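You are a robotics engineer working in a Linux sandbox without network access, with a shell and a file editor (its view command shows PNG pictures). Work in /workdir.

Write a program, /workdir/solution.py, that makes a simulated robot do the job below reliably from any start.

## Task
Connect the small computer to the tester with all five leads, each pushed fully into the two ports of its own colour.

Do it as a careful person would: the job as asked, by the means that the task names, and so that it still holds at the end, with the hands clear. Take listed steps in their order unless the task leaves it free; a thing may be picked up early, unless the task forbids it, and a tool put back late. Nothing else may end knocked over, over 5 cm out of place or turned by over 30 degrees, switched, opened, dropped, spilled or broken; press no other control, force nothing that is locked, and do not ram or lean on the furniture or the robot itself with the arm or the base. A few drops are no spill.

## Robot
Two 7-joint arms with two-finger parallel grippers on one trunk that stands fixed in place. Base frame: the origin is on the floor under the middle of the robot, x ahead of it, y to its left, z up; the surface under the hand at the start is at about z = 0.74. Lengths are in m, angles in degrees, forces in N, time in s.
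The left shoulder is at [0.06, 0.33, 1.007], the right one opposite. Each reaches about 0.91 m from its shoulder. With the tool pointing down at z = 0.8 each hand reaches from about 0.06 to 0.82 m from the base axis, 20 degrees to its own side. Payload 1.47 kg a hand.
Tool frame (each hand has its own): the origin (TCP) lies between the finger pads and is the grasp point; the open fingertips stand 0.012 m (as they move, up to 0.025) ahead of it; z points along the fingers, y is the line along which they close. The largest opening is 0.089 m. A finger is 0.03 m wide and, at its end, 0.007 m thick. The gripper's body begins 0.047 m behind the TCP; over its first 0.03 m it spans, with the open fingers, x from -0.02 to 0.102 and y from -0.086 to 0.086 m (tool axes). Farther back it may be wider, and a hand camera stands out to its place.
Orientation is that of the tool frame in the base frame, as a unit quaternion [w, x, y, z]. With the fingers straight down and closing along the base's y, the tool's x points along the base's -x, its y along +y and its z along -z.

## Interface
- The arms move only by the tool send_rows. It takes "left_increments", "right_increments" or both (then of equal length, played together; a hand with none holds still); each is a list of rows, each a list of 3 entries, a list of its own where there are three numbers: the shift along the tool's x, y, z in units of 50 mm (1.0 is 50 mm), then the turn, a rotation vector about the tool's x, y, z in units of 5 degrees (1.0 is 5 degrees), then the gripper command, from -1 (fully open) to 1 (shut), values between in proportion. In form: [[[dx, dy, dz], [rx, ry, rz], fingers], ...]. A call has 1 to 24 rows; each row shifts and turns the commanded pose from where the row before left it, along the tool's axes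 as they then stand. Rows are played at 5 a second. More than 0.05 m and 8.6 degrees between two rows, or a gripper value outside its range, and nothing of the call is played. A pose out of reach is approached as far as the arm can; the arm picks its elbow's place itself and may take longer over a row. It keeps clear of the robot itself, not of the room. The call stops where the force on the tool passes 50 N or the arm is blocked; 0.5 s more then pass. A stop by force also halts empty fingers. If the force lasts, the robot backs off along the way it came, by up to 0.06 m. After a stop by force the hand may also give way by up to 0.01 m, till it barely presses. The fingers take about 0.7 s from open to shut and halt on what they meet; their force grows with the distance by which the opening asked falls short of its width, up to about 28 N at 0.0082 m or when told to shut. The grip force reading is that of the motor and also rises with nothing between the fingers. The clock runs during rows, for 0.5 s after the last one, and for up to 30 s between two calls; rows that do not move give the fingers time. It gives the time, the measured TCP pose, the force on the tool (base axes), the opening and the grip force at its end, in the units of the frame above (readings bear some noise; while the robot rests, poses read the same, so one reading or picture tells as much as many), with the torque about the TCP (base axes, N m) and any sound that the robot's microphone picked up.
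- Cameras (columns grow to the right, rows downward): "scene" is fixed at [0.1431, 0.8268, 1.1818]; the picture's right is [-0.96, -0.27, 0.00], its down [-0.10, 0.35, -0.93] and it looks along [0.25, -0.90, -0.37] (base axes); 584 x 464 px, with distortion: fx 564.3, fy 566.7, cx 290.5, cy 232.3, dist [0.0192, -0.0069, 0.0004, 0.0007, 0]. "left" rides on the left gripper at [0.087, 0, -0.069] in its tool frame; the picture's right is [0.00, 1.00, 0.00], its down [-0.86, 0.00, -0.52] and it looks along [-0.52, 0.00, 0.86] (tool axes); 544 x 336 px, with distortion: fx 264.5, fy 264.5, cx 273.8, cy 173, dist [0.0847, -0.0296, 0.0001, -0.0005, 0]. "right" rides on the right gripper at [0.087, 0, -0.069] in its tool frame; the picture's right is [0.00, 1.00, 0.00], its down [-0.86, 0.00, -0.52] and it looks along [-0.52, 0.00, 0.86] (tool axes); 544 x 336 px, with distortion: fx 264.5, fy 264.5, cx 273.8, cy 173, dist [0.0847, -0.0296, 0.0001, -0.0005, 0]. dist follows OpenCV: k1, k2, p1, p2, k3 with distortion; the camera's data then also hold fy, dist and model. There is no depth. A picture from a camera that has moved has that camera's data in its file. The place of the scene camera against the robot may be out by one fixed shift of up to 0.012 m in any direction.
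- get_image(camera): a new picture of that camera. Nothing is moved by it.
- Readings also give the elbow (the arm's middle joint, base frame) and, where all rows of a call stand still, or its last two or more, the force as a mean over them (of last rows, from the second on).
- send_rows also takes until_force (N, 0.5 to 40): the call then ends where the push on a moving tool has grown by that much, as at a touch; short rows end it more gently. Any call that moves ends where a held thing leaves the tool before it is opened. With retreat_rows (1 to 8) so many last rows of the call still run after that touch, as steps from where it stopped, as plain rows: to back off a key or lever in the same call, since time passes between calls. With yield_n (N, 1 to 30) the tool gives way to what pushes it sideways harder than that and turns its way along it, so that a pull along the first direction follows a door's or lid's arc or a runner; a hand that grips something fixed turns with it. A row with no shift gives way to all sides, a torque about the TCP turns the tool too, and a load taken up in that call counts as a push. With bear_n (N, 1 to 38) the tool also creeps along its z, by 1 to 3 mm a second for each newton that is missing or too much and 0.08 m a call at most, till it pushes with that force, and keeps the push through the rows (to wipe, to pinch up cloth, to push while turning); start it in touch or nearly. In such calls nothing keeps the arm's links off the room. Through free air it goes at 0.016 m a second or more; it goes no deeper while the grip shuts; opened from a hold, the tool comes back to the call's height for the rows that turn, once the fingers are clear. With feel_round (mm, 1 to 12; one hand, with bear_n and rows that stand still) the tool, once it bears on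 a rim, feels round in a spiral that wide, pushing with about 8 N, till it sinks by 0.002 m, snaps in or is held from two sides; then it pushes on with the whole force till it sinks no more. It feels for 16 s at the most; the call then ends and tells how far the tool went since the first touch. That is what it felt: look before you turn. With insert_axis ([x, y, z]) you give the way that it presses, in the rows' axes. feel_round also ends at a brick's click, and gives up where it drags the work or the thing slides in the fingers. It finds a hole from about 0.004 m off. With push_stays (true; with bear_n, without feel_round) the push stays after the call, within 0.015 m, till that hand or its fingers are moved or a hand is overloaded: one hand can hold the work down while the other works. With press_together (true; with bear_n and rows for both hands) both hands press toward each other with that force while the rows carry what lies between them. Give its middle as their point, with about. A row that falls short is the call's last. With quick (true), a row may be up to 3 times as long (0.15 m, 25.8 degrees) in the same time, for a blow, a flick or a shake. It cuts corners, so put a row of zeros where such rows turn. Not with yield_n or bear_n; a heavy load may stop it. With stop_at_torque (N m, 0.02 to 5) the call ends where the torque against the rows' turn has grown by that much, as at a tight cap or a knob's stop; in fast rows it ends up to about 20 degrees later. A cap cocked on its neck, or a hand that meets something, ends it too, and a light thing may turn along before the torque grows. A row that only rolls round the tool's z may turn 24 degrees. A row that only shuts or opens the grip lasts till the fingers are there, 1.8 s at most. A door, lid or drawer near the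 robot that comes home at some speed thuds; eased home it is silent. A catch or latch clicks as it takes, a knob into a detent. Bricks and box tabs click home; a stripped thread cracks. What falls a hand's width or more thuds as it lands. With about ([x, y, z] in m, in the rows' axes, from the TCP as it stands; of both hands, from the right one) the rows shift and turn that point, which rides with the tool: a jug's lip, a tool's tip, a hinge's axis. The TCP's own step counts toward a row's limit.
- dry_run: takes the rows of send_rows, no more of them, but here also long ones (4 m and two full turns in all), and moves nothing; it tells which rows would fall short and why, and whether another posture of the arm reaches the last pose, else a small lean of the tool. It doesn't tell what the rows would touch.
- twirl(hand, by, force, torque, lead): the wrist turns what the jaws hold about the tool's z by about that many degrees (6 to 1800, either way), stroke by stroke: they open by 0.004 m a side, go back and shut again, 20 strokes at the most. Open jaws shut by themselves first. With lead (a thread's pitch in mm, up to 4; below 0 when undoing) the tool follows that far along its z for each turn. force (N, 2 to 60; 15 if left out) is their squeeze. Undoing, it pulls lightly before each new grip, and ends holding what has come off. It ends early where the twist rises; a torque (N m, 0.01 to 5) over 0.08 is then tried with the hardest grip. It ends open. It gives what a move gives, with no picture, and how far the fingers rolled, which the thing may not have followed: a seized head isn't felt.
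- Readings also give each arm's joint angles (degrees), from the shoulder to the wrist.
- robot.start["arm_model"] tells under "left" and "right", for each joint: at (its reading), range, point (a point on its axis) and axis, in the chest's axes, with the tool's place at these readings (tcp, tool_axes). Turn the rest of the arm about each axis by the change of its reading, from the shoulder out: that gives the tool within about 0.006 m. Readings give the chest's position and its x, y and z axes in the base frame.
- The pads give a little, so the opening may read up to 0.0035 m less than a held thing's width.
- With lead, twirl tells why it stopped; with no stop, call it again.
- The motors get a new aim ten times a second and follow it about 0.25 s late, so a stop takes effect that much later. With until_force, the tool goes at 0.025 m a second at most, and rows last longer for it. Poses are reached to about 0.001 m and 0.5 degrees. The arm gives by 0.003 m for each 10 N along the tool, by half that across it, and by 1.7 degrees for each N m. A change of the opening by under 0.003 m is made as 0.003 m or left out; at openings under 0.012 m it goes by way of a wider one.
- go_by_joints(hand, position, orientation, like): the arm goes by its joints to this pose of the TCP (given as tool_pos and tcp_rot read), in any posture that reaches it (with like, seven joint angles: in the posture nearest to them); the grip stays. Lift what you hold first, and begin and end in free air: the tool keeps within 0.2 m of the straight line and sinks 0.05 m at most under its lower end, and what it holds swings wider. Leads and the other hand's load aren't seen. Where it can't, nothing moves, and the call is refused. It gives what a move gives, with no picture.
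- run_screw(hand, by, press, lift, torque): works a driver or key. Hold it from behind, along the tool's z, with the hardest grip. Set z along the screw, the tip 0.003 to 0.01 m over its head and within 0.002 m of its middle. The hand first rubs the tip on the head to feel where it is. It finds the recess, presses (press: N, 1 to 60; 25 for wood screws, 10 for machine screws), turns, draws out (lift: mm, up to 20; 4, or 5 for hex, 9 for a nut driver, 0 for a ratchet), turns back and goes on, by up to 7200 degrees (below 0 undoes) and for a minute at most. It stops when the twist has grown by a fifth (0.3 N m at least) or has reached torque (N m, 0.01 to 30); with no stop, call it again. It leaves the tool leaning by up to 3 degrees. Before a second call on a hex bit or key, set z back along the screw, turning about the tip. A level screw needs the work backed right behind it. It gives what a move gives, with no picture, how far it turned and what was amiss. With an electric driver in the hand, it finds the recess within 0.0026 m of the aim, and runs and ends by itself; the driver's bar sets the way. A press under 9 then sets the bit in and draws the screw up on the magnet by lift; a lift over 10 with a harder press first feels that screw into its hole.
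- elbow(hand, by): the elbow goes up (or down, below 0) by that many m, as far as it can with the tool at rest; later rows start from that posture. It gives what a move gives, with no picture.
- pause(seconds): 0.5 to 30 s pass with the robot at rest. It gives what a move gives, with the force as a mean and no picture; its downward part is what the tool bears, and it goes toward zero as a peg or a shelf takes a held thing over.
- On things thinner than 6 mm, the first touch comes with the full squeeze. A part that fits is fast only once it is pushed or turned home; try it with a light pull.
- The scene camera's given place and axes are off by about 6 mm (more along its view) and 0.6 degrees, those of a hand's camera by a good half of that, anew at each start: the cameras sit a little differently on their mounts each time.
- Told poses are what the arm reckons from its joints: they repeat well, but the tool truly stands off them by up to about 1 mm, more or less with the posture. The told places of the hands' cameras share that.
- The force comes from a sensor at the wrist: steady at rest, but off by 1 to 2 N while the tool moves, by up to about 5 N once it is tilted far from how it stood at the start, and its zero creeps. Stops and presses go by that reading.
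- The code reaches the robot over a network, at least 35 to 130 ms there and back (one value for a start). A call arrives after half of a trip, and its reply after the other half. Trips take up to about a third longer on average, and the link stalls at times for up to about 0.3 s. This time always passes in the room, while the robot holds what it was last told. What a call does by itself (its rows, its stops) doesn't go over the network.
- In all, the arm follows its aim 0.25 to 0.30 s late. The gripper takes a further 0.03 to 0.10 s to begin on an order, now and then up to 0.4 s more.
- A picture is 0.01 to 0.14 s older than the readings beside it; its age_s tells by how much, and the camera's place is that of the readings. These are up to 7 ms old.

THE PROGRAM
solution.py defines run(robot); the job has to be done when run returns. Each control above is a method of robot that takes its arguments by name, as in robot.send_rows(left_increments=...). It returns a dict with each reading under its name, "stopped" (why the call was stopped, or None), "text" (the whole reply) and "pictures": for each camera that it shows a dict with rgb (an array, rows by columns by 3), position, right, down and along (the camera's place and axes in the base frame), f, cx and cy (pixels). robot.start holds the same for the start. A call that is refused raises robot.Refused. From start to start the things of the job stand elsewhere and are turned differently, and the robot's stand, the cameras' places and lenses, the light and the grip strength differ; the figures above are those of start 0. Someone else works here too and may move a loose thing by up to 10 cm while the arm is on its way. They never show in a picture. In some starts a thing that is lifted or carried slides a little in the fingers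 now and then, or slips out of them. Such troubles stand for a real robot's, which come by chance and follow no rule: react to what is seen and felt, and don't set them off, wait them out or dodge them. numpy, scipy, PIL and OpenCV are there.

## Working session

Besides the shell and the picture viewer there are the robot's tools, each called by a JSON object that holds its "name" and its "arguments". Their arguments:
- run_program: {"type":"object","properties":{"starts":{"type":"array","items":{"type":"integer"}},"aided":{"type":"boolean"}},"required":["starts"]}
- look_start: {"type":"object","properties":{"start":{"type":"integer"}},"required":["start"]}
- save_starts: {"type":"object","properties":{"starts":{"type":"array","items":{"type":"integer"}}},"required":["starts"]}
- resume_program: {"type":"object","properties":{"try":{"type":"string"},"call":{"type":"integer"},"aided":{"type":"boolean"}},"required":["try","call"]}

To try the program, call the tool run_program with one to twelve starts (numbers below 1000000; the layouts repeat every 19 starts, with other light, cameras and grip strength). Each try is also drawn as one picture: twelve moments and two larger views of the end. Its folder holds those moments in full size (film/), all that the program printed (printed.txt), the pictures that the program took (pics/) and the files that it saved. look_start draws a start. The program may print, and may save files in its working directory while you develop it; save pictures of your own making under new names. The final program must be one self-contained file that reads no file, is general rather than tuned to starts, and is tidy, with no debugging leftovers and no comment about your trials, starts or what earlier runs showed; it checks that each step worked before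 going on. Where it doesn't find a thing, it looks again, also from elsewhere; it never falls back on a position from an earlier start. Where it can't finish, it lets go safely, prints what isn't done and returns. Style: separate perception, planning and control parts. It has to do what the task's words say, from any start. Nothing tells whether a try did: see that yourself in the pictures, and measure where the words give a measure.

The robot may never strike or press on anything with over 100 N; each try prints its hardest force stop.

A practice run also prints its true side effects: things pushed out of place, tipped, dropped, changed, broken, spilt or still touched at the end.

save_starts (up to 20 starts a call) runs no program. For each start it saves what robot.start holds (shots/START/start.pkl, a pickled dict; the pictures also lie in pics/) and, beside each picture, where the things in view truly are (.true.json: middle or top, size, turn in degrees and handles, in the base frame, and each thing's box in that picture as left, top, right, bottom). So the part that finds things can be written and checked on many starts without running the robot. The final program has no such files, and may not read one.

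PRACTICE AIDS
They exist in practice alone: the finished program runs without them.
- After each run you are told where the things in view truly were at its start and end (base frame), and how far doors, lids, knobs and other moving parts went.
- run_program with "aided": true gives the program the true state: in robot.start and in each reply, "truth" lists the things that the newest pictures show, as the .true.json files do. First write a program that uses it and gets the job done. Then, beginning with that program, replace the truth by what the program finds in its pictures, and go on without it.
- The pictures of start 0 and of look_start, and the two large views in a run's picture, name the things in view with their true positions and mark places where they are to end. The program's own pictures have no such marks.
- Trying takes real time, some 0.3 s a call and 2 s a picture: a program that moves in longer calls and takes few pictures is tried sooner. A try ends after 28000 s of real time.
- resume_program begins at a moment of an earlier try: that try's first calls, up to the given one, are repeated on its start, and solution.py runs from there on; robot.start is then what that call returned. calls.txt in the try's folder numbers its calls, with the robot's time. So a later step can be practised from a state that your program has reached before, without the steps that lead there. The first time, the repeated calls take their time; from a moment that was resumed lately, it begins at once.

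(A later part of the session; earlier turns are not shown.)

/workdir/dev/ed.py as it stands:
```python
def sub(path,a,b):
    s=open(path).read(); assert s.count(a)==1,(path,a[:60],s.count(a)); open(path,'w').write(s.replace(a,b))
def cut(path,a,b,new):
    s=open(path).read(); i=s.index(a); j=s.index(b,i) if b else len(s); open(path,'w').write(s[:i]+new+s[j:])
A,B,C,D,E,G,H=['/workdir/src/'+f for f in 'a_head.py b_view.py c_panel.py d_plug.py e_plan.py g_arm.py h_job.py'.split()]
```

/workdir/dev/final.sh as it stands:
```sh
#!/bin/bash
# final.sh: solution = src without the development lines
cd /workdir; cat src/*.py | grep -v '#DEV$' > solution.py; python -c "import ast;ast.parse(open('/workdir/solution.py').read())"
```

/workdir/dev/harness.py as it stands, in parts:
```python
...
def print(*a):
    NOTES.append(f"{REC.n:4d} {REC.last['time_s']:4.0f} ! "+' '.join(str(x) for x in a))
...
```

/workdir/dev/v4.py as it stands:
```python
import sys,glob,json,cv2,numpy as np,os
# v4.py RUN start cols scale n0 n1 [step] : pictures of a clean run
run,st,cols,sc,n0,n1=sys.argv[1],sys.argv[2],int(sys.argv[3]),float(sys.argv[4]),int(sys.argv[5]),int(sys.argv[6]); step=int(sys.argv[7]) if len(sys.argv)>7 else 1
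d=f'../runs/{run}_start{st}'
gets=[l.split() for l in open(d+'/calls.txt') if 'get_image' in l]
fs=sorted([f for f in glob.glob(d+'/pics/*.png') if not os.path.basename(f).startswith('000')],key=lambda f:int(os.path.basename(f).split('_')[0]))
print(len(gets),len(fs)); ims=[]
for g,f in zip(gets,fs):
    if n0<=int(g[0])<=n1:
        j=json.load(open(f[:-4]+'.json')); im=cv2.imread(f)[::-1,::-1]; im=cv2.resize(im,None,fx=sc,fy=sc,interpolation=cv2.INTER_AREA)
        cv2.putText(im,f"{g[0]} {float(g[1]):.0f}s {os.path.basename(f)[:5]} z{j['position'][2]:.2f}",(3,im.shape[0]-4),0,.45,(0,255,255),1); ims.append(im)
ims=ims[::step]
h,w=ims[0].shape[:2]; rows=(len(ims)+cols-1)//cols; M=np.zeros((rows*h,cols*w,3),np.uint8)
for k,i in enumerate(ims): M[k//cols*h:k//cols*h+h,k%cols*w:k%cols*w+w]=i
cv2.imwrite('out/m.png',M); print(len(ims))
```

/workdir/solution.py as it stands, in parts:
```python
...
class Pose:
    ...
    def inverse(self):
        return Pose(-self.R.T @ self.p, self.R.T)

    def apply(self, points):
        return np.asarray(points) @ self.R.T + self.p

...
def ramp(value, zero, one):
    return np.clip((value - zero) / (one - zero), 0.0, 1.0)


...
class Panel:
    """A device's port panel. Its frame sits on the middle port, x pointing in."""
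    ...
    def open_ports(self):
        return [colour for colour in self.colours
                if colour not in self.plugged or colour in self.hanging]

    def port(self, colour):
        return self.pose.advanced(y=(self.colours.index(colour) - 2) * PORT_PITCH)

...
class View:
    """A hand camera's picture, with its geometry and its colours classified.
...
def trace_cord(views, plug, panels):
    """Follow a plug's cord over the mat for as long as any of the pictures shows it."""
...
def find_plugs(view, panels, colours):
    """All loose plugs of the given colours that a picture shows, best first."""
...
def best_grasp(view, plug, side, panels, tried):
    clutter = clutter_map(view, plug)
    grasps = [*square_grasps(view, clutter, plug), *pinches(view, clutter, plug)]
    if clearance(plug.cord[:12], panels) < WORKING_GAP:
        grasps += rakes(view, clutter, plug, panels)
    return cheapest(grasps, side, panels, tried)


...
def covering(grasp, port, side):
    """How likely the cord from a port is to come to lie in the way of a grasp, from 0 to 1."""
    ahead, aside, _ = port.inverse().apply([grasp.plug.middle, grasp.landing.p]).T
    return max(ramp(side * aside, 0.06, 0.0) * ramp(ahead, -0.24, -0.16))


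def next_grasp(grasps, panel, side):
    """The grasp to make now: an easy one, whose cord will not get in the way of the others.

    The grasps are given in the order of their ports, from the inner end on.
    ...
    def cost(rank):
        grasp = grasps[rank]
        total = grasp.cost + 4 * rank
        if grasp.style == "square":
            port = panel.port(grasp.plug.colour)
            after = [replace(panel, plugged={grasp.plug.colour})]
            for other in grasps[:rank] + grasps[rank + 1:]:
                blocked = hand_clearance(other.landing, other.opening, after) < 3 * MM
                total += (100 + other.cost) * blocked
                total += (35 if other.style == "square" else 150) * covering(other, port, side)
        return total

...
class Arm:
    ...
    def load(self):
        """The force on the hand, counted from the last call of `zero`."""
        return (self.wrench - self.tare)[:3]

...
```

```bash
cd /workdir/dev; python v4.py 033 165 6 0.55 20 400 2
```

```text
205 205
40
```

View /workdir/dev/out/m.png

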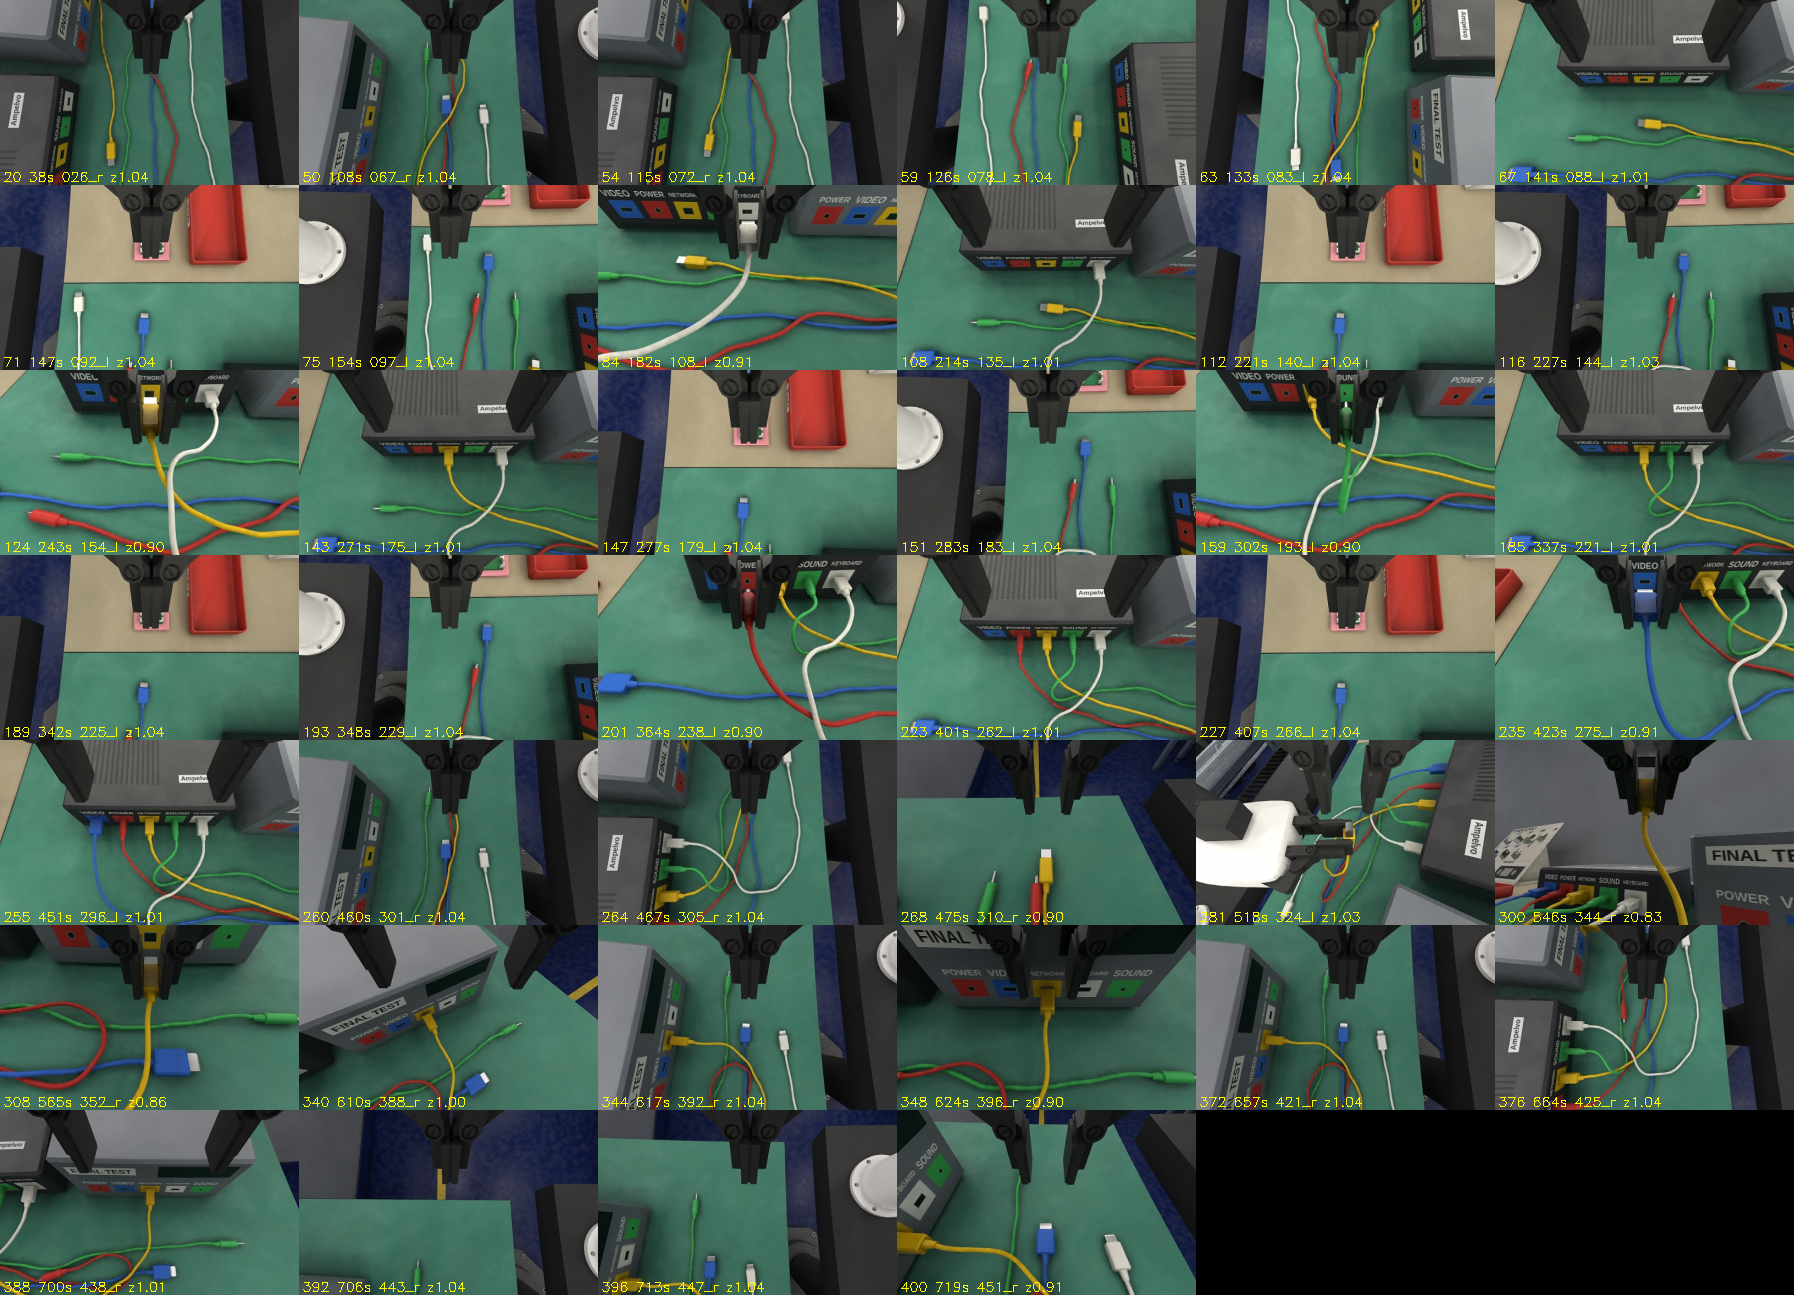

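```bash
cd /workdir/dev; cat > /tmp/e34.py <<'EOF'
from ed import *
sub(E,'''    """How likely the cord from a port is to come to lie in the way of a grasp, from 0 to 1."""
    ahead, aside, _ = port.inverse().apply([grasp.plug.middle, grasp.landing.p]).T
    return max(ramp(side * aside, 0.06, 0.0) * ramp(ahead, -0.24, -0.16))
''','''    """How likely the cord from a port is to come to lie in the way of a grasp, from 0 to 1.

    A plug that has to be moved before it can be seated needs more room.
    """
    ahead, aside, _ = port.inverse().apply([grasp.plug.middle, grasp.landing.p]).T
    room = 0.0 if grasp.style == "square" else 0.04
    return max(ramp(side * aside - room, 0.06, 0.0) * ramp(ahead, -0.24, -0.16))
''')
sub(E,'''                total += (100 + other.cost) * blocked
                total += (35 if other.style == "square" else 150) * covering(other, port, side)
''','''                harm = 35 if other.style == "square" else max(150, 60 + other.cost)
                total += (100 + other.cost) * blocked + harm * covering(other, port, side)
''')
EOF
PYTHONPATH=. python /tmp/e34.py; cd ..; dev/final.sh; awk 'length>100' solution.py; diff dev/solution_033.py solution.py; python - <<'EOF'
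import importlib.util,sys,numpy as np
sp=importlib.util.spec_from_file_location('s','/workdir/solution.py'); m=importlib.util.module_from_spec(sp); sys.modules['s']=m; sp.loader.exec_module(m)
import pickle
L=pickle.load(open('/workdir/runs/032_start144/log.pkl','rb')); S=[e for e in L if e['tag']=='state'][0]; P=[m.Panel(*p) for p in S['panels']]
for n0,n1,done in ((205,213,[]),(245,252,['red']),(283,288,['red','blue'])):
    P[0].plugged=set(m.COLOURS); P[1].plugged=set(done)
    views=[m.View(e['picture'],S['mounts'][1],0.0) for e in L if e['tag']=='over' and n0<=e['n']<=n1]
    cols=[c for c in P[1].open_ports[::-1]]; best={}
    for v in views:
        for p in m.find_plugs(v,P,cols):
            if p.colour not in best or p.score>best[p.colour][1].score: best[p.colour]=(v,p)
    gs=[]
    for c in cols:
        v,p=best[c]; p.cord=m.trace_cord(views,p,P); gs.append(m.best_grasp(v,p,-1,P,[]))
    g=m.next_grasp(gs,P[1],-1); print([(x.plug.colour,x.style,round(x.cost)) for x in gs],'->',g.plug.colour,g.style)
EOF
```

```text
1147c1147,1150
<     """How likely the cord from a port is to come to lie in the way of a grasp, from 0 to 1."""
---
>     """How likely the cord from a port is to come to lie in the way of a grasp, from 0 to 1.
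> 
>     A plug that has to be moved before it can be seated needs more room.
>     """
1149c1152,1153
<     return max(ramp(side * aside, 0.06, 0.0) * ramp(ahead, -0.24, -0.16))
---
>     room = 0.0 if grasp.style == "square" else 0.04
>     return max(ramp(side * aside - room, 0.06, 0.0) * ramp(ahead, -0.24, -0.16))
1165,1166c1169,1170
<                 total += (100 + other.cost) * blocked
<                 total += (35 if other.style == "square" else 150) * covering(other, port, side)
---
>                 harm = 35 if other.style == "square" else max(150, 60 + other.cost)
>                 total += (100 + other.cost) * blocked + harm * covering(other, port, side)
[('red', 'square', 0), ('blue', 'square', 0), ('yellow', 'square', 0), ('white', 'square', 0), ('green', 'rake', 90)] -> red square
[('blue', 'square', 0), ('yellow', 'square', 0), ('white', 'square', 0), ('green', 'rake', 90)] -> blue square
[('yellow', 'square', 0), ('white', 'square', 0), ('green', 'rake', 90)] -> green rake
```

{"name": "run_program", "arguments": {"starts": [171,173,175,177,178,181,182,183,184,186,188,201]}}

```text
start 171: the program ran to its end; ended at 767 s after 457 calls; force stops 0; side effects: none; picture: runs/034_start171/film.png
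truly, at the start (base frame, m): white keyboard lead middle [0.323, -0.102, 0.742]; white keyboard plug middle [0.306, 0.157, 0.745], turned 4.0 degrees; white keyboard plug middle [0.341, -0.361, 0.745], turned -176.0 degrees; blue video lead middle [0.371, 0.077, 0.742]; blue video plug middle [0.369, 0.325, 0.745], turned 1.0 degrees; blue video plug middle [0.374, -0.17, 0.745], turned -180.0 degrees; red power lead middle [0.44, -0.112, 0.742]; red power plug middle [0.405, 0.141, 0.746], turned 1.0 degrees; red power plug middle [0.478, -0.367, 0.746], turned -173.0 degrees; yellow network lead middle [0.419, 0.082, 0.744]; yellow network plug middle [0.406, 0.331, 0.747], turned 4.0 degrees; yellow network plug middle [0.439, -0.163, 0.747], turned -166.0 degrees; green sound lead middle [0.544, -0.089, 0.742]; green sound plug middle [0.49, 0.167, 0.745], turned 12.0 degrees; green sound plug middle [0.6, -0.345, 0.745], turned -168.0 degrees; tester middle [0.618, -0.155, 0.8], turned -96.0 degrees
truly, at the end (base frame, m): white keyboard lead middle [0.416, -0.058, 0.761]; white keyboard plug middle [0.531, 0.048, 0.78], turned -93.0 degrees; white keyboard plug middle [0.515, -0.189, 0.78], turned -96.0 degrees; blue video lead middle [0.43, 0.059, 0.76]; blue video plug middle [0.541, 0.219, 0.78], turned -93.0 degrees; blue video plug middle [0.524, -0.103, 0.78], turned -96.0 degrees; red power lead middle [0.454, 0.012, 0.757]; red power plug middle [0.538, 0.176, 0.78], turned -92.0 degrees; red power plug middle [0.528, -0.061, 0.78], turned -95.0 degrees; yellow network lead middle [0.435, 0.022, 0.756]; yellow network plug middle [0.538, 0.133, 0.78], turned -93.0 degrees; yellow network plug middle [0.521, -0.146, 0.78], turned -96.0 degrees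; green sound lead middle [0.42, -0.059, 0.756]; green sound plug middle [0.536, 0.09, 0.78], turned -93.0 degrees; green sound plug middle [0.513, -0.232, 0.78], turned -96.0 degrees; new board middle [0.425, 0.535, 0.759], turned -90.0 degrees
the green lead is held back
All five leads are connected.

start 173: the program ran to its end; ended at 708 s after 434 calls; force stops 0; side effects: none; picture: runs/034_start173/film.png
truly, at the start (base frame, m): white keyboard lead middle [0.248, -0.119, 0.742]; white keyboard plug middle [0.236, 0.141, 0.745], turned 3.0 degrees; white keyboard plug middle [0.26, -0.378, 0.745], turned -177.0 degrees; blue video lead middle [0.321, -0.107, 0.742]; blue video plug middle [0.322, 0.141, 0.745], turned 0.0 degrees; blue video plug middle [0.321, -0.354, 0.745], turned 180.0 degrees; red power lead middle [0.41, 0.011, 0.744]; red power plug middle [0.385, 0.264, 0.746], turned 10.0 degrees; red power plug middle [0.411, -0.236, 0.746], turned -164.0 degrees; yellow network lead middle [0.411, -0.068, 0.743]; yellow network plug middle [0.41, 0.179, 0.748], turned -3.0 degrees; yellow network plug middle [0.393, -0.314, 0.747], turned 171.0 degrees; green sound lead middle [0.433, -0.082, 0.742]; green sound plug middle [0.443, 0.18, 0.745], turned -2.0 degrees; green sound plug middle [0.425, -0.344, 0.745], turned 178.0 degrees; tester middle [0.575, -0.203, 0.8], turned -92.0 degrees
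truly, at the end (base frame, m): white keyboard lead middle [0.343, -0.118, 0.758]; white keyboard plug middle [0.465, 0.001, 0.78], turned -90.0 degrees; white keyboard plug middle [0.474, -0.242, 0.78], turned -92.0 degrees; blue video lead middle [0.372, 0.006, 0.757]; blue video plug middle [0.464, 0.173, 0.78], turned -89.0 degrees; blue video plug middle [0.477, -0.156, 0.78], turned -94.0 degrees; red power lead middle [0.375, -0.007, 0.756]; red power plug middle [0.465, 0.13, 0.78], turned -90.0 degrees; red power plug middle [0.479, -0.113, 0.78], turned -92.0 degrees; yellow network lead middle [0.372, -0.068, 0.759]; yellow network plug middle [0.466, 0.087, 0.78], turned -90.0 degrees; yellow network plug middle [0.478, -0.199, 0.78], turned -92.0 degrees; green sound lead middle [0.383, -0.116, 0.758]; green sound plug middle [0.467, 0.044, 0.78], turned 90.0 degrees; green sound plug middle [0.475, -0.285, 0.78], turned 88.0 degrees; new board middle [0.375, 0.485, 0.759], turned -90.0 degrees
something is in the way at the red plug
All five leads are connected.

start 175: the program ran to its end; ended at 816 s after 493 calls; force stops 0; side effects: none; picture: runs/034_start175/film.png
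truly, at the start (base frame, m): white keyboard lead middle [0.382, -0.153, 0.742]; white keyboard plug middle [0.365, 0.106, 0.745], turned 4.0 degrees; white keyboard plug middle [0.399, -0.412, 0.745], turned -176.0 degrees; blue video lead middle [0.431, 0.012, 0.742]; blue video plug middle [0.448, 0.258, 0.745], turned -4.0 degrees; blue video plug middle [0.413, -0.235, 0.745], turned 176.0 degrees; red power lead middle [0.504, -0.176, 0.744]; red power plug middle [0.554, 0.076, 0.746], turned -18.0 degrees; red power plug middle [0.495, -0.434, 0.746], turned 174.0 degrees; yellow network lead middle [0.516, -0.142, 0.743]; yellow network plug middle [0.476, 0.104, 0.747], turned 12.0 degrees; yellow network plug middle [0.579, -0.383, 0.747], turned -163.0 degrees; green sound lead middle [0.51, -0.084, 0.744]; green sound plug middle [0.54, 0.175, 0.745], turned -4.0 degrees; green sound plug middle [0.51, -0.34, 0.746], turned -164.0 degrees; small computer middle [0.67, 0.104, 0.779], turned -86.0 degrees
truly, at the end (base frame, m): white keyboard lead middle [0.443, -0.107, 0.758]; white keyboard plug middle [0.577, 0.011, 0.78], turned -86.0 degrees; white keyboard plug middle [0.557, -0.239, 0.78], turned -92.0 degrees; blue video lead middle [0.469, 0.015, 0.755]; blue video plug middle [0.566, 0.183, 0.78], turned -86.0 degrees; blue video plug middle [0.56, -0.152, 0.78], turned -94.0 degrees; red power lead middle [0.491, -0.046, 0.762]; red power plug middle [0.569, 0.14, 0.78], turned 95.0 degrees; red power plug middle [0.563, -0.11, 0.78], turned 89.0 degrees; yellow network lead middle [0.492, -0.094, 0.762]; yellow network plug middle [0.573, 0.097, 0.78], turned -83.0 degrees; yellow network plug middle [0.561, -0.196, 0.78], turned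 -92.0 degrees; green sound lead middle [0.485, -0.084, 0.755]; green sound plug middle [0.577, 0.054, 0.78], turned -87.0 degrees; green sound plug middle [0.558, -0.282, 0.78], turned -93.0 degrees; new board middle [0.475, 0.485, 0.759], turned -90.0 degrees
the red lead is held back
something is in the way at the yellow plug
All five leads are connected.

start 177: the program ran to its end; ended at 932 s after 534 calls; force stops 0; side effects: none; picture: runs/034_start177/film.png
truly, at the start (base frame, m): white keyboard lead middle [0.282, -0.002, 0.742]; white keyboard plug middle [0.291, 0.257, 0.745], turned -2.0 degrees; white keyboard plug middle [0.275, -0.261, 0.745], turned 178.0 degrees; blue video lead middle [0.238, -0.07, 0.742]; blue video plug middle [0.229, 0.176, 0.745], turned -3.0 degrees; blue video plug middle [0.241, -0.316, 0.745], turned 173.0 degrees; red power lead middle [0.398, -0.135, 0.743]; red power plug middle [0.356, 0.119, 0.746], turned 9.0 degrees; red power plug middle [0.43, -0.392, 0.746], turned -173.0 degrees; yellow network lead middle [0.411, -0.059, 0.743]; yellow network plug middle [0.406, 0.185, 0.747], turned 0.0 degrees; yellow network plug middle [0.393, -0.301, 0.747], turned -177.0 degrees; green sound lead middle [0.484, 0.024, 0.742]; green sound plug middle [0.508, 0.285, 0.745], turned -5.0 degrees; green sound plug middle [0.461, -0.237, 0.745], turned 175.0 degrees; tester middle [0.579, -0.217, 0.8], turned -89.0 degrees
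truly, at the end (base frame, m): white keyboard lead middle [0.363, -0.115, 0.757]; white keyboard plug middle [0.477, -0.014, 0.78], turned -94.0 degrees; white keyboard plug middle [0.48, -0.262, 0.78], turned -89.0 degrees; blue video lead middle [0.386, -0.004, 0.765]; blue video plug middle [0.489, 0.158, 0.78], turned -94.0 degrees; blue video plug middle [0.479, -0.176, 0.78], turned -89.0 degrees; red power lead middle [0.388, -0.05, 0.755]; red power plug middle [0.486, 0.115, 0.78], turned -94.0 degrees; red power plug middle [0.478, -0.133, 0.78], turned -88.0 degrees; yellow network lead middle [0.383, -0.079, 0.758]; yellow network plug middle [0.485, 0.072, 0.78], turned -94.0 degrees; yellow network plug middle [0.481, -0.219, 0.78], turned -89.0 degrees; green sound lead middle [0.387, -0.115, 0.76]; green sound plug middle [0.482, 0.029, 0.78], turned -94.0 degrees; green sound plug middle [0.483, -0.304, 0.78], turned -89.0 degrees; new board middle [0.375, 0.485, 0.759], turned -90.0 degrees
something is in the way at the blue plug
something is in the way at the red plug
something is in the way at the yellow plug
something is in the way at the blue plug
something is in the way at the white plug
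All five leads are connected.

start 178: the program ran to its end; ended at 877 s after 523 calls; force stops 0; side effects: none; picture: runs/034_start178/film.png
truly, at the start (base frame, m): white keyboard lead middle [0.354, 0.006, 0.742]; white keyboard plug middle [0.372, 0.264, 0.745], turned -4.0 degrees; white keyboard plug middle [0.335, -0.253, 0.745], turned 176.0 degrees; blue video lead middle [0.476, -0.064, 0.744]; blue video plug middle [0.479, 0.168, 0.745], turned -24.0 degrees; blue video plug middle [0.512, -0.304, 0.745], turned -177.0 degrees; red power lead middle [0.446, -0.135, 0.744]; red power plug middle [0.506, 0.106, 0.746], turned -31.0 degrees; red power plug middle [0.424, -0.391, 0.746], turned 169.0 degrees; yellow network lead middle [0.436, 0.029, 0.743]; yellow network plug middle [0.454, 0.278, 0.747], turned 0.0 degrees; yellow network plug middle [0.426, -0.221, 0.747], turned 174.0 degrees; green sound lead middle [0.425, 0.057, 0.744]; green sound plug middle [0.41, 0.306, 0.745], turned 5.0 degrees; green sound plug middle [0.494, -0.152, 0.746], turned -120.0 degrees; tester middle [0.64, -0.215, 0.8], turned -90.0 degrees
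truly, at the end (base frame, m): white keyboard lead middle [0.412, -0.125, 0.758]; white keyboard plug middle [0.529, -0.014, 0.78], turned -94.0 degrees; white keyboard plug middle [0.541, -0.257, 0.78], turned -90.0 degrees; blue video lead middle [0.45, -0.022, 0.756]; blue video plug middle [0.54, 0.157, 0.78], turned -94.0 degrees; blue video plug middle [0.541, -0.171, 0.78], turned -90.0 degrees; red power lead middle [0.448, -0.042, 0.755]; red power plug middle [0.538, 0.115, 0.78], turned -94.0 degrees; red power plug middle [0.542, -0.128, 0.78], turned -90.0 degrees; yellow network lead middle [0.444, -0.051, 0.762]; yellow network plug middle [0.537, 0.071, 0.78], turned -94.0 degrees; yellow network plug middle [0.543, -0.214, 0.78], turned -90.0 degrees; green sound lead middle [0.44, -0.112, 0.756]; green sound plug middle [0.534, 0.028, 0.78], turned -94.0 degrees; green sound plug middle [0.543, -0.3, 0.78], turned -61.0 degrees; new board middle [0.425, 0.485, 0.759], turned -90.0 degrees
the blue lead is held back
something is in the way at the blue plug
the blue lead is held back
the green lead is held back
All five leads are connected.

start 181: the program ran to its end; ended at 913 s after 536 calls; force stops 0; side effects: none; picture: runs/034_start181/film.png
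truly, at the start (base frame, m): white keyboard lead middle [0.344, 0.075, 0.742]; white keyboard plug middle [0.36, 0.334, 0.745], turned -4.0 degrees; white keyboard plug middle [0.328, -0.184, 0.745], turned 176.0 degrees; blue video lead middle [0.375, -0.117, 0.743]; blue video plug middle [0.372, 0.125, 0.745], turned -3.0 degrees; blue video plug middle [0.398, -0.36, 0.745], turned -177.0 degrees; red power lead middle [0.405, 0.039, 0.743]; red power plug middle [0.39, 0.298, 0.746], turned 3.0 degrees; red power plug middle [0.475, -0.206, 0.749], turned -150.0 degrees; yellow network lead middle [0.466, -0.103, 0.743]; yellow network plug middle [0.464, 0.146, 0.747], turned 0.0 degrees; yellow network plug middle [0.468, -0.353, 0.747], turned -180.0 degrees; green sound lead middle [0.444, 0.106, 0.743]; green sound plug middle [0.411, 0.366, 0.745], turned 7.0 degrees; green sound plug middle [0.481, -0.154, 0.745], turned -171.0 degrees; tester middle [0.624, -0.147, 0.8], turned -90.0 degrees
truly, at the end (base frame, m): white keyboard lead middle [0.432, -0.027, 0.76]; white keyboard plug middle [0.54, 0.04, 0.78], turned -95.0 degrees; white keyboard plug middle [0.526, -0.191, 0.78], turned -90.0 degrees; blue video lead middle [0.427, 0.054, 0.759]; blue video plug middle [0.541, 0.211, 0.78], turned -89.0 degrees; blue video plug middle [0.525, -0.104, 0.78], turned -90.0 degrees; red power lead middle [0.423, 0.053, 0.758]; red power plug middle [0.541, 0.168, 0.78], turned -90.0 degrees; red power plug middle [0.525, -0.062, 0.78], turned -89.0 degrees; yellow network lead middle [0.433, -0.034, 0.759]; yellow network plug middle [0.543, 0.125, 0.78], turned -89.0 degrees; yellow network plug middle [0.527, -0.148, 0.78], turned -90.0 degrees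; green sound lead middle [0.428, -0.053, 0.757]; green sound plug middle [0.544, 0.082, 0.78], turned -89.0 degrees; green sound plug middle [0.528, -0.233, 0.78], turned 146.0 degrees; new board middle [0.425, 0.535, 0.759], turned -90.0 degrees
the yellow lead is held back
something is in the way at the yellow plug
the fingers missed the green lead
something is in the way at the green plug
All five leads are connected.

start 182: the program ran to its end; ended at 725 s after 438 calls; force stops 0; side effects: none; picture: runs/034_start182/film.png
truly, at the start (base frame, m): white keyboard lead middle [0.269, -0.126, 0.742]; white keyboard plug middle [0.241, 0.131, 0.745], turned 14.0 degrees; white keyboard plug middle [0.274, -0.386, 0.745], turned -180.0 degrees; blue video lead middle [0.321, -0.126, 0.742]; blue video plug middle [0.328, 0.12, 0.745], turned 1.0 degrees; blue video plug middle [0.317, -0.374, 0.745], turned 178.0 degrees; red power lead middle [0.328, 0.041, 0.744]; red power plug middle [0.25, 0.284, 0.746], turned 13.0 degrees; red power plug middle [0.365, -0.21, 0.746], turned 178.0 degrees; yellow network lead middle [0.403, -0.008, 0.743]; yellow network plug middle [0.402, 0.242, 0.747], turned 0.0 degrees; yellow network plug middle [0.405, -0.257, 0.747], turned -180.0 degrees; green sound lead middle [0.445, -0.01, 0.742]; green sound plug middle [0.447, 0.252, 0.745], turned 0.0 degrees; green sound plug middle [0.445, -0.272, 0.745], turned 180.0 degrees; tester middle [0.573, -0.219, 0.8], turned -88.0 degrees
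truly, at the end (base frame, m): white keyboard lead middle [0.347, -0.146, 0.758]; white keyboard plug middle [0.47, -0.019, 0.78], turned -88.0 degrees; white keyboard plug middle [0.475, -0.265, 0.78], turned -88.0 degrees; blue video lead middle [0.369, -0.016, 0.761]; blue video plug middle [0.463, 0.152, 0.78], turned -87.0 degrees; blue video plug middle [0.472, -0.179, 0.78], turned -89.0 degrees; red power lead middle [0.353, 0.0, 0.755]; red power plug middle [0.465, 0.109, 0.78], turned -88.0 degrees; red power plug middle [0.471, -0.136, 0.78], turned -88.0 degrees; yellow network lead middle [0.369, -0.07, 0.755]; yellow network plug middle [0.469, 0.067, 0.78], turned -88.0 degrees; yellow network plug middle [0.475, -0.222, 0.78], turned -88.0 degrees; green sound lead middle [0.378, -0.127, 0.756]; green sound plug middle [0.471, 0.024, 0.78], turned -88.0 degrees; green sound plug middle [0.479, -0.308, 0.78], turned -88.0 degrees; new board middle [0.375, 0.485, 0.759], turned -90.0 degrees
something is in the way at the blue plug
the green lead is held back
All five leads are connected.

start 183: the program ran to its end; ended at 1020 s after 582 calls; force stops 0; side effects: none; picture: runs/034_start183/film.png
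truly, at the start (base frame, m): white keyboard lead middle [0.392, -0.246, 0.743]; white keyboard plug middle [0.456, -0.497, 0.745], turned -167.0 degrees; blue video lead middle [0.354, -0.104, 0.742]; blue video plug middle [0.371, 0.143, 0.745], turned -3.0 degrees; blue video plug middle [0.339, -0.352, 0.745], turned 176.0 degrees; red power lead middle [0.459, -0.181, 0.742]; red power plug middle [0.464, 0.078, 0.746], turned -1.0 degrees; red power plug middle [0.455, -0.441, 0.746], turned 179.0 degrees; yellow network lead middle [0.538, -0.051, 0.743]; yellow network plug middle [0.58, 0.195, 0.747], turned -8.0 degrees; yellow network plug middle [0.509, -0.297, 0.747], turned 179.0 degrees; green sound lead middle [0.53, -0.226, 0.742]; green sound plug middle [0.542, 0.025, 0.745], turned -20.0 degrees; green sound plug middle [0.524, -0.485, 0.745], turned 177.0 degrees; small computer middle [0.666, -0.034, 0.779], turned -86.0 degrees; tester middle [0.668, -0.331, 0.8], turned -95.0 degrees
truly, at the end (base frame, m): white keyboard lead middle [0.443, -0.248, 0.757]; white keyboard plug middle [0.574, -0.127, 0.78], turned -86.0 degrees; white keyboard plug middle [0.565, -0.365, 0.78], turned -95.0 degrees; blue video lead middle [0.464, -0.117, 0.76]; blue video plug middle [0.561, 0.044, 0.78], turned -86.0 degrees; blue video plug middle [0.572, -0.279, 0.78], turned -95.0 degrees; red power lead middle [0.471, -0.161, 0.756]; red power plug middle [0.565, 0.001, 0.78], turned -86.0 degrees; red power plug middle [0.576, -0.237, 0.78], turned -95.0 degrees; yellow network lead middle [0.47, -0.156, 0.757]; yellow network plug middle [0.57, -0.041, 0.78], turned -86.0 degrees; yellow network plug middle [0.571, -0.323, 0.78], turned -94.0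 degrees; green sound lead middle [0.48, -0.227, 0.755]; green sound plug middle [0.573, -0.084, 0.78], turned -86.0 degrees; green sound plug middle [0.564, -0.408, 0.78], turned -95.0 degrees; pink foam pad middle [0.475, 0.385, 0.743], turned -90.0 degrees
the right arm fell short: stopped in row 7 (right hand): the force on the tool changed by as much as was asked; the commanded pose now lies on the row's line, as far along as the tool got
something is in the way at the white plug
All five leads are connected.

start 184: the program ran to its end; ended at 1582 s after 859 calls; force stops 0; side effects: none; picture: runs/034_start184/film.png
truly, at the start (base frame, m): white keyboard lead middle [0.304, 0.095, 0.742]; white keyboard plug middle [0.285, 0.354, 0.745], turned 4.0 degrees; white keyboard plug middle [0.324, -0.164, 0.745], turned -176.0 degrees; blue video lead middle [0.396, 0.066, 0.743]; blue video plug middle [0.409, 0.313, 0.745], turned -4.0 degrees; blue video plug middle [0.397, -0.182, 0.747], turned -177.0 degrees; red power lead middle [0.381, -0.022, 0.743]; red power plug middle [0.383, 0.231, 0.746], turned -13.0 degrees; red power plug middle [0.386, -0.278, 0.746], turned -180.0 degrees; yellow network lead middle [0.506, -0.115, 0.743]; yellow network plug middle [0.475, 0.133, 0.747], turned 5.0 degrees; yellow network plug middle [0.551, -0.36, 0.747], turned -168.0 degrees; green sound lead middle [0.447, -0.031, 0.742]; green sound plug middle [0.457, 0.23, 0.745], turned -2.0 degrees; green sound plug middle [0.439, -0.293, 0.745], turned 178.0 degrees; tester middle [0.617, -0.165, 0.8], turned -94.0 degrees
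truly, at the end (base frame, m): white keyboard lead middle [0.411, -0.052, 0.769]; white keyboard plug middle [0.536, 0.038, 0.78], turned -92.0 degrees; white keyboard plug middle [0.518, -0.203, 0.78], turned -94.0 degrees; blue video lead middle [0.432, 0.053, 0.759]; blue video plug middle [0.539, 0.21, 0.78], turned -90.0 degrees; blue video plug middle [0.523, -0.118, 0.78], turned -93.0 degrees; red power lead middle [0.4, 0.057, 0.755]; red power plug middle [0.536, 0.166, 0.78], turned -87.0 degrees; red power plug middle [0.427, 0.086, 0.746], turned -1.0 degrees; yellow network lead middle [0.421, -0.028, 0.758]; yellow network plug middle [0.54, 0.124, 0.78], turned -90.0 degrees; yellow network plug middle [0.522, -0.161, 0.78], turned -92.0 degrees; green sound lead middle [0.434, -0.056, 0.756]; green sound plug middle [0.54, 0.081, 0.78], turned -91.0 degrees; green sound plug middle [0.518, -0.247, 0.78], turned -94.0 degrees; scrap tray middle [0.55, 0.532, 0.754], turned -90.0 degrees
the red lead is held back
the red lead is held back
something is in the way at the red plug
something is in the way at the red plug
something is in the way at the red plug
something is in the way at the red plug
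the red lead is held back
the red lead is held back
the right arm fell short: stopped in row 14 (right hand): the force on the tool changed by as much as was asked; the commanded pose now lies on the row's line, as far along as the tool got
the fingers do not hold the red plug squarely
the right arm fell short: stopped in row 8 (right hand): the force on the tool changed by as much as was asked; the commanded pose now lies on the row's line, as far along as the tool got
the right arm fell short: stopped in row 7 (right hand): the force on the tool changed by as much as was asked; the commanded pose now lies on the row's line, as far along as the tool got
the right arm fell short: stopped in row 8 (right hand): the force on the tool changed by as much as was asked; the commanded pose now lies on the row's line, as far along as the tool got
the fingers do not hold the red plug squarely
the fingers do not hold the red plug squarely
Not plugged in: red at the tester.

start 186: the program ran to its end; ended at 2897 s after 1632 calls; force stops 0; side effects: none; picture: runs/034_start186/film.png
truly, at the start (base frame, m): white keyboard lead middle [0.469, -0.131, 0.743]; white keyboard plug middle [0.486, 0.127, 0.745], turned -10.0 degrees; white keyboard plug middle [0.46, -0.391, 0.745], turned 178.0 degrees; blue video lead middle [0.534, 0.018, 0.742]; blue video plug middle [0.56, 0.265, 0.745], turned -6.0 degrees; blue video plug middle [0.51, -0.228, 0.745], turned 175.0 degrees; red power lead middle [0.513, 0.005, 0.743]; red power plug middle [0.448, 0.255, 0.746], turned 11.0 degrees; red power plug middle [0.569, -0.246, 0.746], turned 180.0 degrees; yellow network lead middle [0.613, -0.157, 0.744]; yellow network plug middle [0.559, 0.084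, 0.747], turned 21.0 degrees; yellow network plug middle [0.629, -0.405, 0.747], turned -178.0 degrees; green sound lead middle [0.607, 0.04, 0.742]; green sound plug middle [0.603, 0.301, 0.745], turned 1.0 degrees; green sound plug middle [0.615, -0.221, 0.745], turned -176.0 degrees; tester middle [0.767, -0.227, 0.8], turned -92.0 degrees
truly, at the end (base frame, m): white keyboard lead middle [0.544, -0.141, 0.756]; white keyboard plug middle [0.673, -0.029, 0.78], turned -88.0 degrees; white keyboard plug middle [0.666, -0.266, 0.779], turned -92.0 degrees; blue video lead middle [0.565, -0.02, 0.758]; blue video plug middle [0.665, 0.142, 0.78], turned -86.0 degrees; blue video plug middle [0.67, -0.18, 0.78], turned -92.0 degrees; red power lead middle [0.549, -0.003, 0.756]; red power plug middle [0.667, 0.1, 0.78], turned -88.0 degrees; red power plug middle [0.672, -0.137, 0.78], turned -93.0 degrees; yellow network lead middle [0.532, -0.083, 0.761]; yellow network plug middle [0.465, 0.108, 0.756], turned -11.0 degrees; yellow network plug middle [0.67, -0.223, 0.78], turned -94.0 degrees; green sound lead middle [0.576, -0.119, 0.756]; green sound plug middle [0.674, 0.014, 0.78], turned -87.0 degrees; green sound plug middle [0.667, -0.309, 0.78], turned -93.0 degrees; new board middle [0.575, 0.485, 0.759], turned -90.0 degrees
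the other hand does not find the plug's tip
the right arm fell short: stopped in row 11 (right hand): the force on the tool changed by as much as was asked; the commanded pose now lies on the row's line, as far along as the tool got
the right arm fell short: stopped in row 10 (right hand): the force on the tool changed by as much as was asked; the commanded pose now lies on the row's line, as far along as the tool got
the green lead is held back
something is in the way at the green plug
the other hand does not find the plug's tip
the other hand does not find the plug's tip
the other hand does not find the plug's tip
something is in the way at the yellow plug
the other hand does not find the plug's tip
the other hand does not find the plug's tip
the other hand does not find the plug's tip
the other hand does not find the plug's tip
the other hand does not find the plug's tip
Not plugged in: yellow at the computer.

start 188: the program ran to its end; ended at 812 s after 485 calls; force stops 0; side effects: none; picture: runs/034_start188/film.png
truly, at the start (base frame, m): white keyboard lead middle [0.395, 0.004, 0.742]; white keyboard plug middle [0.359, 0.261, 0.745], turned 8.0 degrees; white keyboard plug middle [0.43, -0.253, 0.745], turned -172.0 degrees; blue video lead middle [0.4, -0.185, 0.743]; blue video plug middle [0.408, 0.061, 0.746], turned -2.0 degrees; blue video plug middle [0.388, -0.431, 0.745], turned 177.0 degrees; red power lead middle [0.45, -0.142, 0.742]; red power plug middle [0.446, 0.117, 0.746], turned 1.0 degrees; red power plug middle [0.455, -0.402, 0.746], turned -179.0 degrees; yellow network lead middle [0.549, -0.037, 0.743]; yellow network plug middle [0.596, 0.209, 0.747], turned -5.0 degrees; yellow network plug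 middle [0.495, -0.28, 0.747], turned 169.0 degrees; green sound lead middle [0.559, -0.059, 0.743]; green sound plug middle [0.564, 0.202, 0.745], turned 2.0 degrees; green sound plug middle [0.55, -0.32, 0.745], turned 178.0 degrees; tester middle [0.669, -0.271, 0.8], turned -93.0 degrees
truly, at the end (base frame, m): white keyboard lead middle [0.451, -0.172, 0.761]; white keyboard plug middle [0.583, -0.084, 0.78], turned -89.0 degrees; white keyboard plug middle [0.568, -0.309, 0.78], turned -92.0 degrees; blue video lead middle [0.47, -0.064, 0.763]; blue video plug middle [0.579, 0.088, 0.78], turned -89.0 degrees; blue video plug middle [0.572, -0.223, 0.78], turned -93.0 degrees; red power lead middle [0.451, -0.076, 0.757]; red power plug middle [0.58, 0.045, 0.78], turned -89.0 degrees; red power plug middle [0.574, -0.18, 0.78], turned -93.0 degrees; yellow network lead middle [0.479, -0.137, 0.754]; yellow network plug middle [0.583, 0.002, 0.78], turned -88.0 degrees; yellow network plug middle [0.572, -0.266, 0.78], turned 88.0 degrees; green sound lead middle [0.476, -0.167, 0.755]; green sound plug middle [0.584, -0.041, 0.78], turned -89.0 degrees; green sound plug middle [0.568, -0.352, 0.78], turned 74.0 degrees; new board middle [0.475, 0.435, 0.759], turned -90.0 degrees
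the green lead is held back
All five leads are connected.

start 201: the program ran to its end; ended at 898 s after 540 calls; force stops 0; side effects: none; picture: runs/034_start201/film.png
truly, at the start (base frame, m): white keyboard lead middle [0.269, -0.126, 0.742]; white keyboard plug middle [0.241, 0.131, 0.745], turned 14.0 degrees; blue video lead middle [0.321, -0.126, 0.742]; blue video plug middle [0.328, 0.12, 0.745], turned 1.0 degrees; blue video plug middle [0.317, -0.374, 0.745], turned 178.0 degrees; red power lead middle [0.328, 0.041, 0.744]; red power plug middle [0.25, 0.284, 0.746], turned 13.0 degrees; red power plug middle [0.365, -0.21, 0.746], turned 178.0 degrees; yellow network lead middle [0.403, -0.008, 0.743]; yellow network plug middle [0.402, 0.242, 0.747], turned 0.0 degrees; yellow network plug middle [0.405, -0.257, 0.747], turned -180.0 degrees; green sound lead middle [0.445, -0.01, 0.742]; green sound plug middle [0.447, 0.252, 0.745], turned 0.0 degrees; green sound plug middle [0.445, -0.272, 0.745], turned 180.0 degrees; tester middle [0.573, -0.219, 0.8], turned -88.0 degrees; small computer middle [0.566, 0.07, 0.779], turned -88.0 degrees
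truly, at the end (base frame, m): white keyboard lead middle [0.348, -0.144, 0.756]; white keyboard plug middle [0.47, -0.019, 0.78], turned -88.0 degrees; white keyboard plug middle [0.475, -0.265, 0.78], turned -88.0 degrees; blue video lead middle [0.37, -0.018, 0.76]; blue video plug middle [0.463, 0.152, 0.78], turned -87.0 degrees; blue video plug middle [0.472, -0.179, 0.78], turned -88.0 degrees; red power lead middle [0.348, -0.001, 0.756]; red power plug middle [0.465, 0.109, 0.78], turned -88.0 degrees; red power plug middle [0.471, -0.136, 0.78], turned -88.0 degrees; yellow network lead middle [0.366, -0.073, 0.756]; yellow network plug middle [0.469, 0.066, 0.78], turned -88.0 degrees; yellow network plug middle [0.475, -0.222, 0.78], turned -88.0 degrees; green sound lead middle [0.375, -0.125, 0.758]; green sound plug middle [0.471, 0.024, 0.78], turned -88.0 degrees; green sound plug middle [0.479, -0.308, 0.78], turned 163.0 degrees; new board middle [0.375, 0.485, 0.759], turned -90.0 degrees
the yellow lead is held back
the green lead is held back
something is in the way at the green plug
the green lead is held back
the green lead is held back
All five leads are connected.
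```

```bash
cd /workdir; cmp solution.py runs/034_start201/solution.py && echo same; grep -c "DEV" solution.py
```

```text
same
0
```

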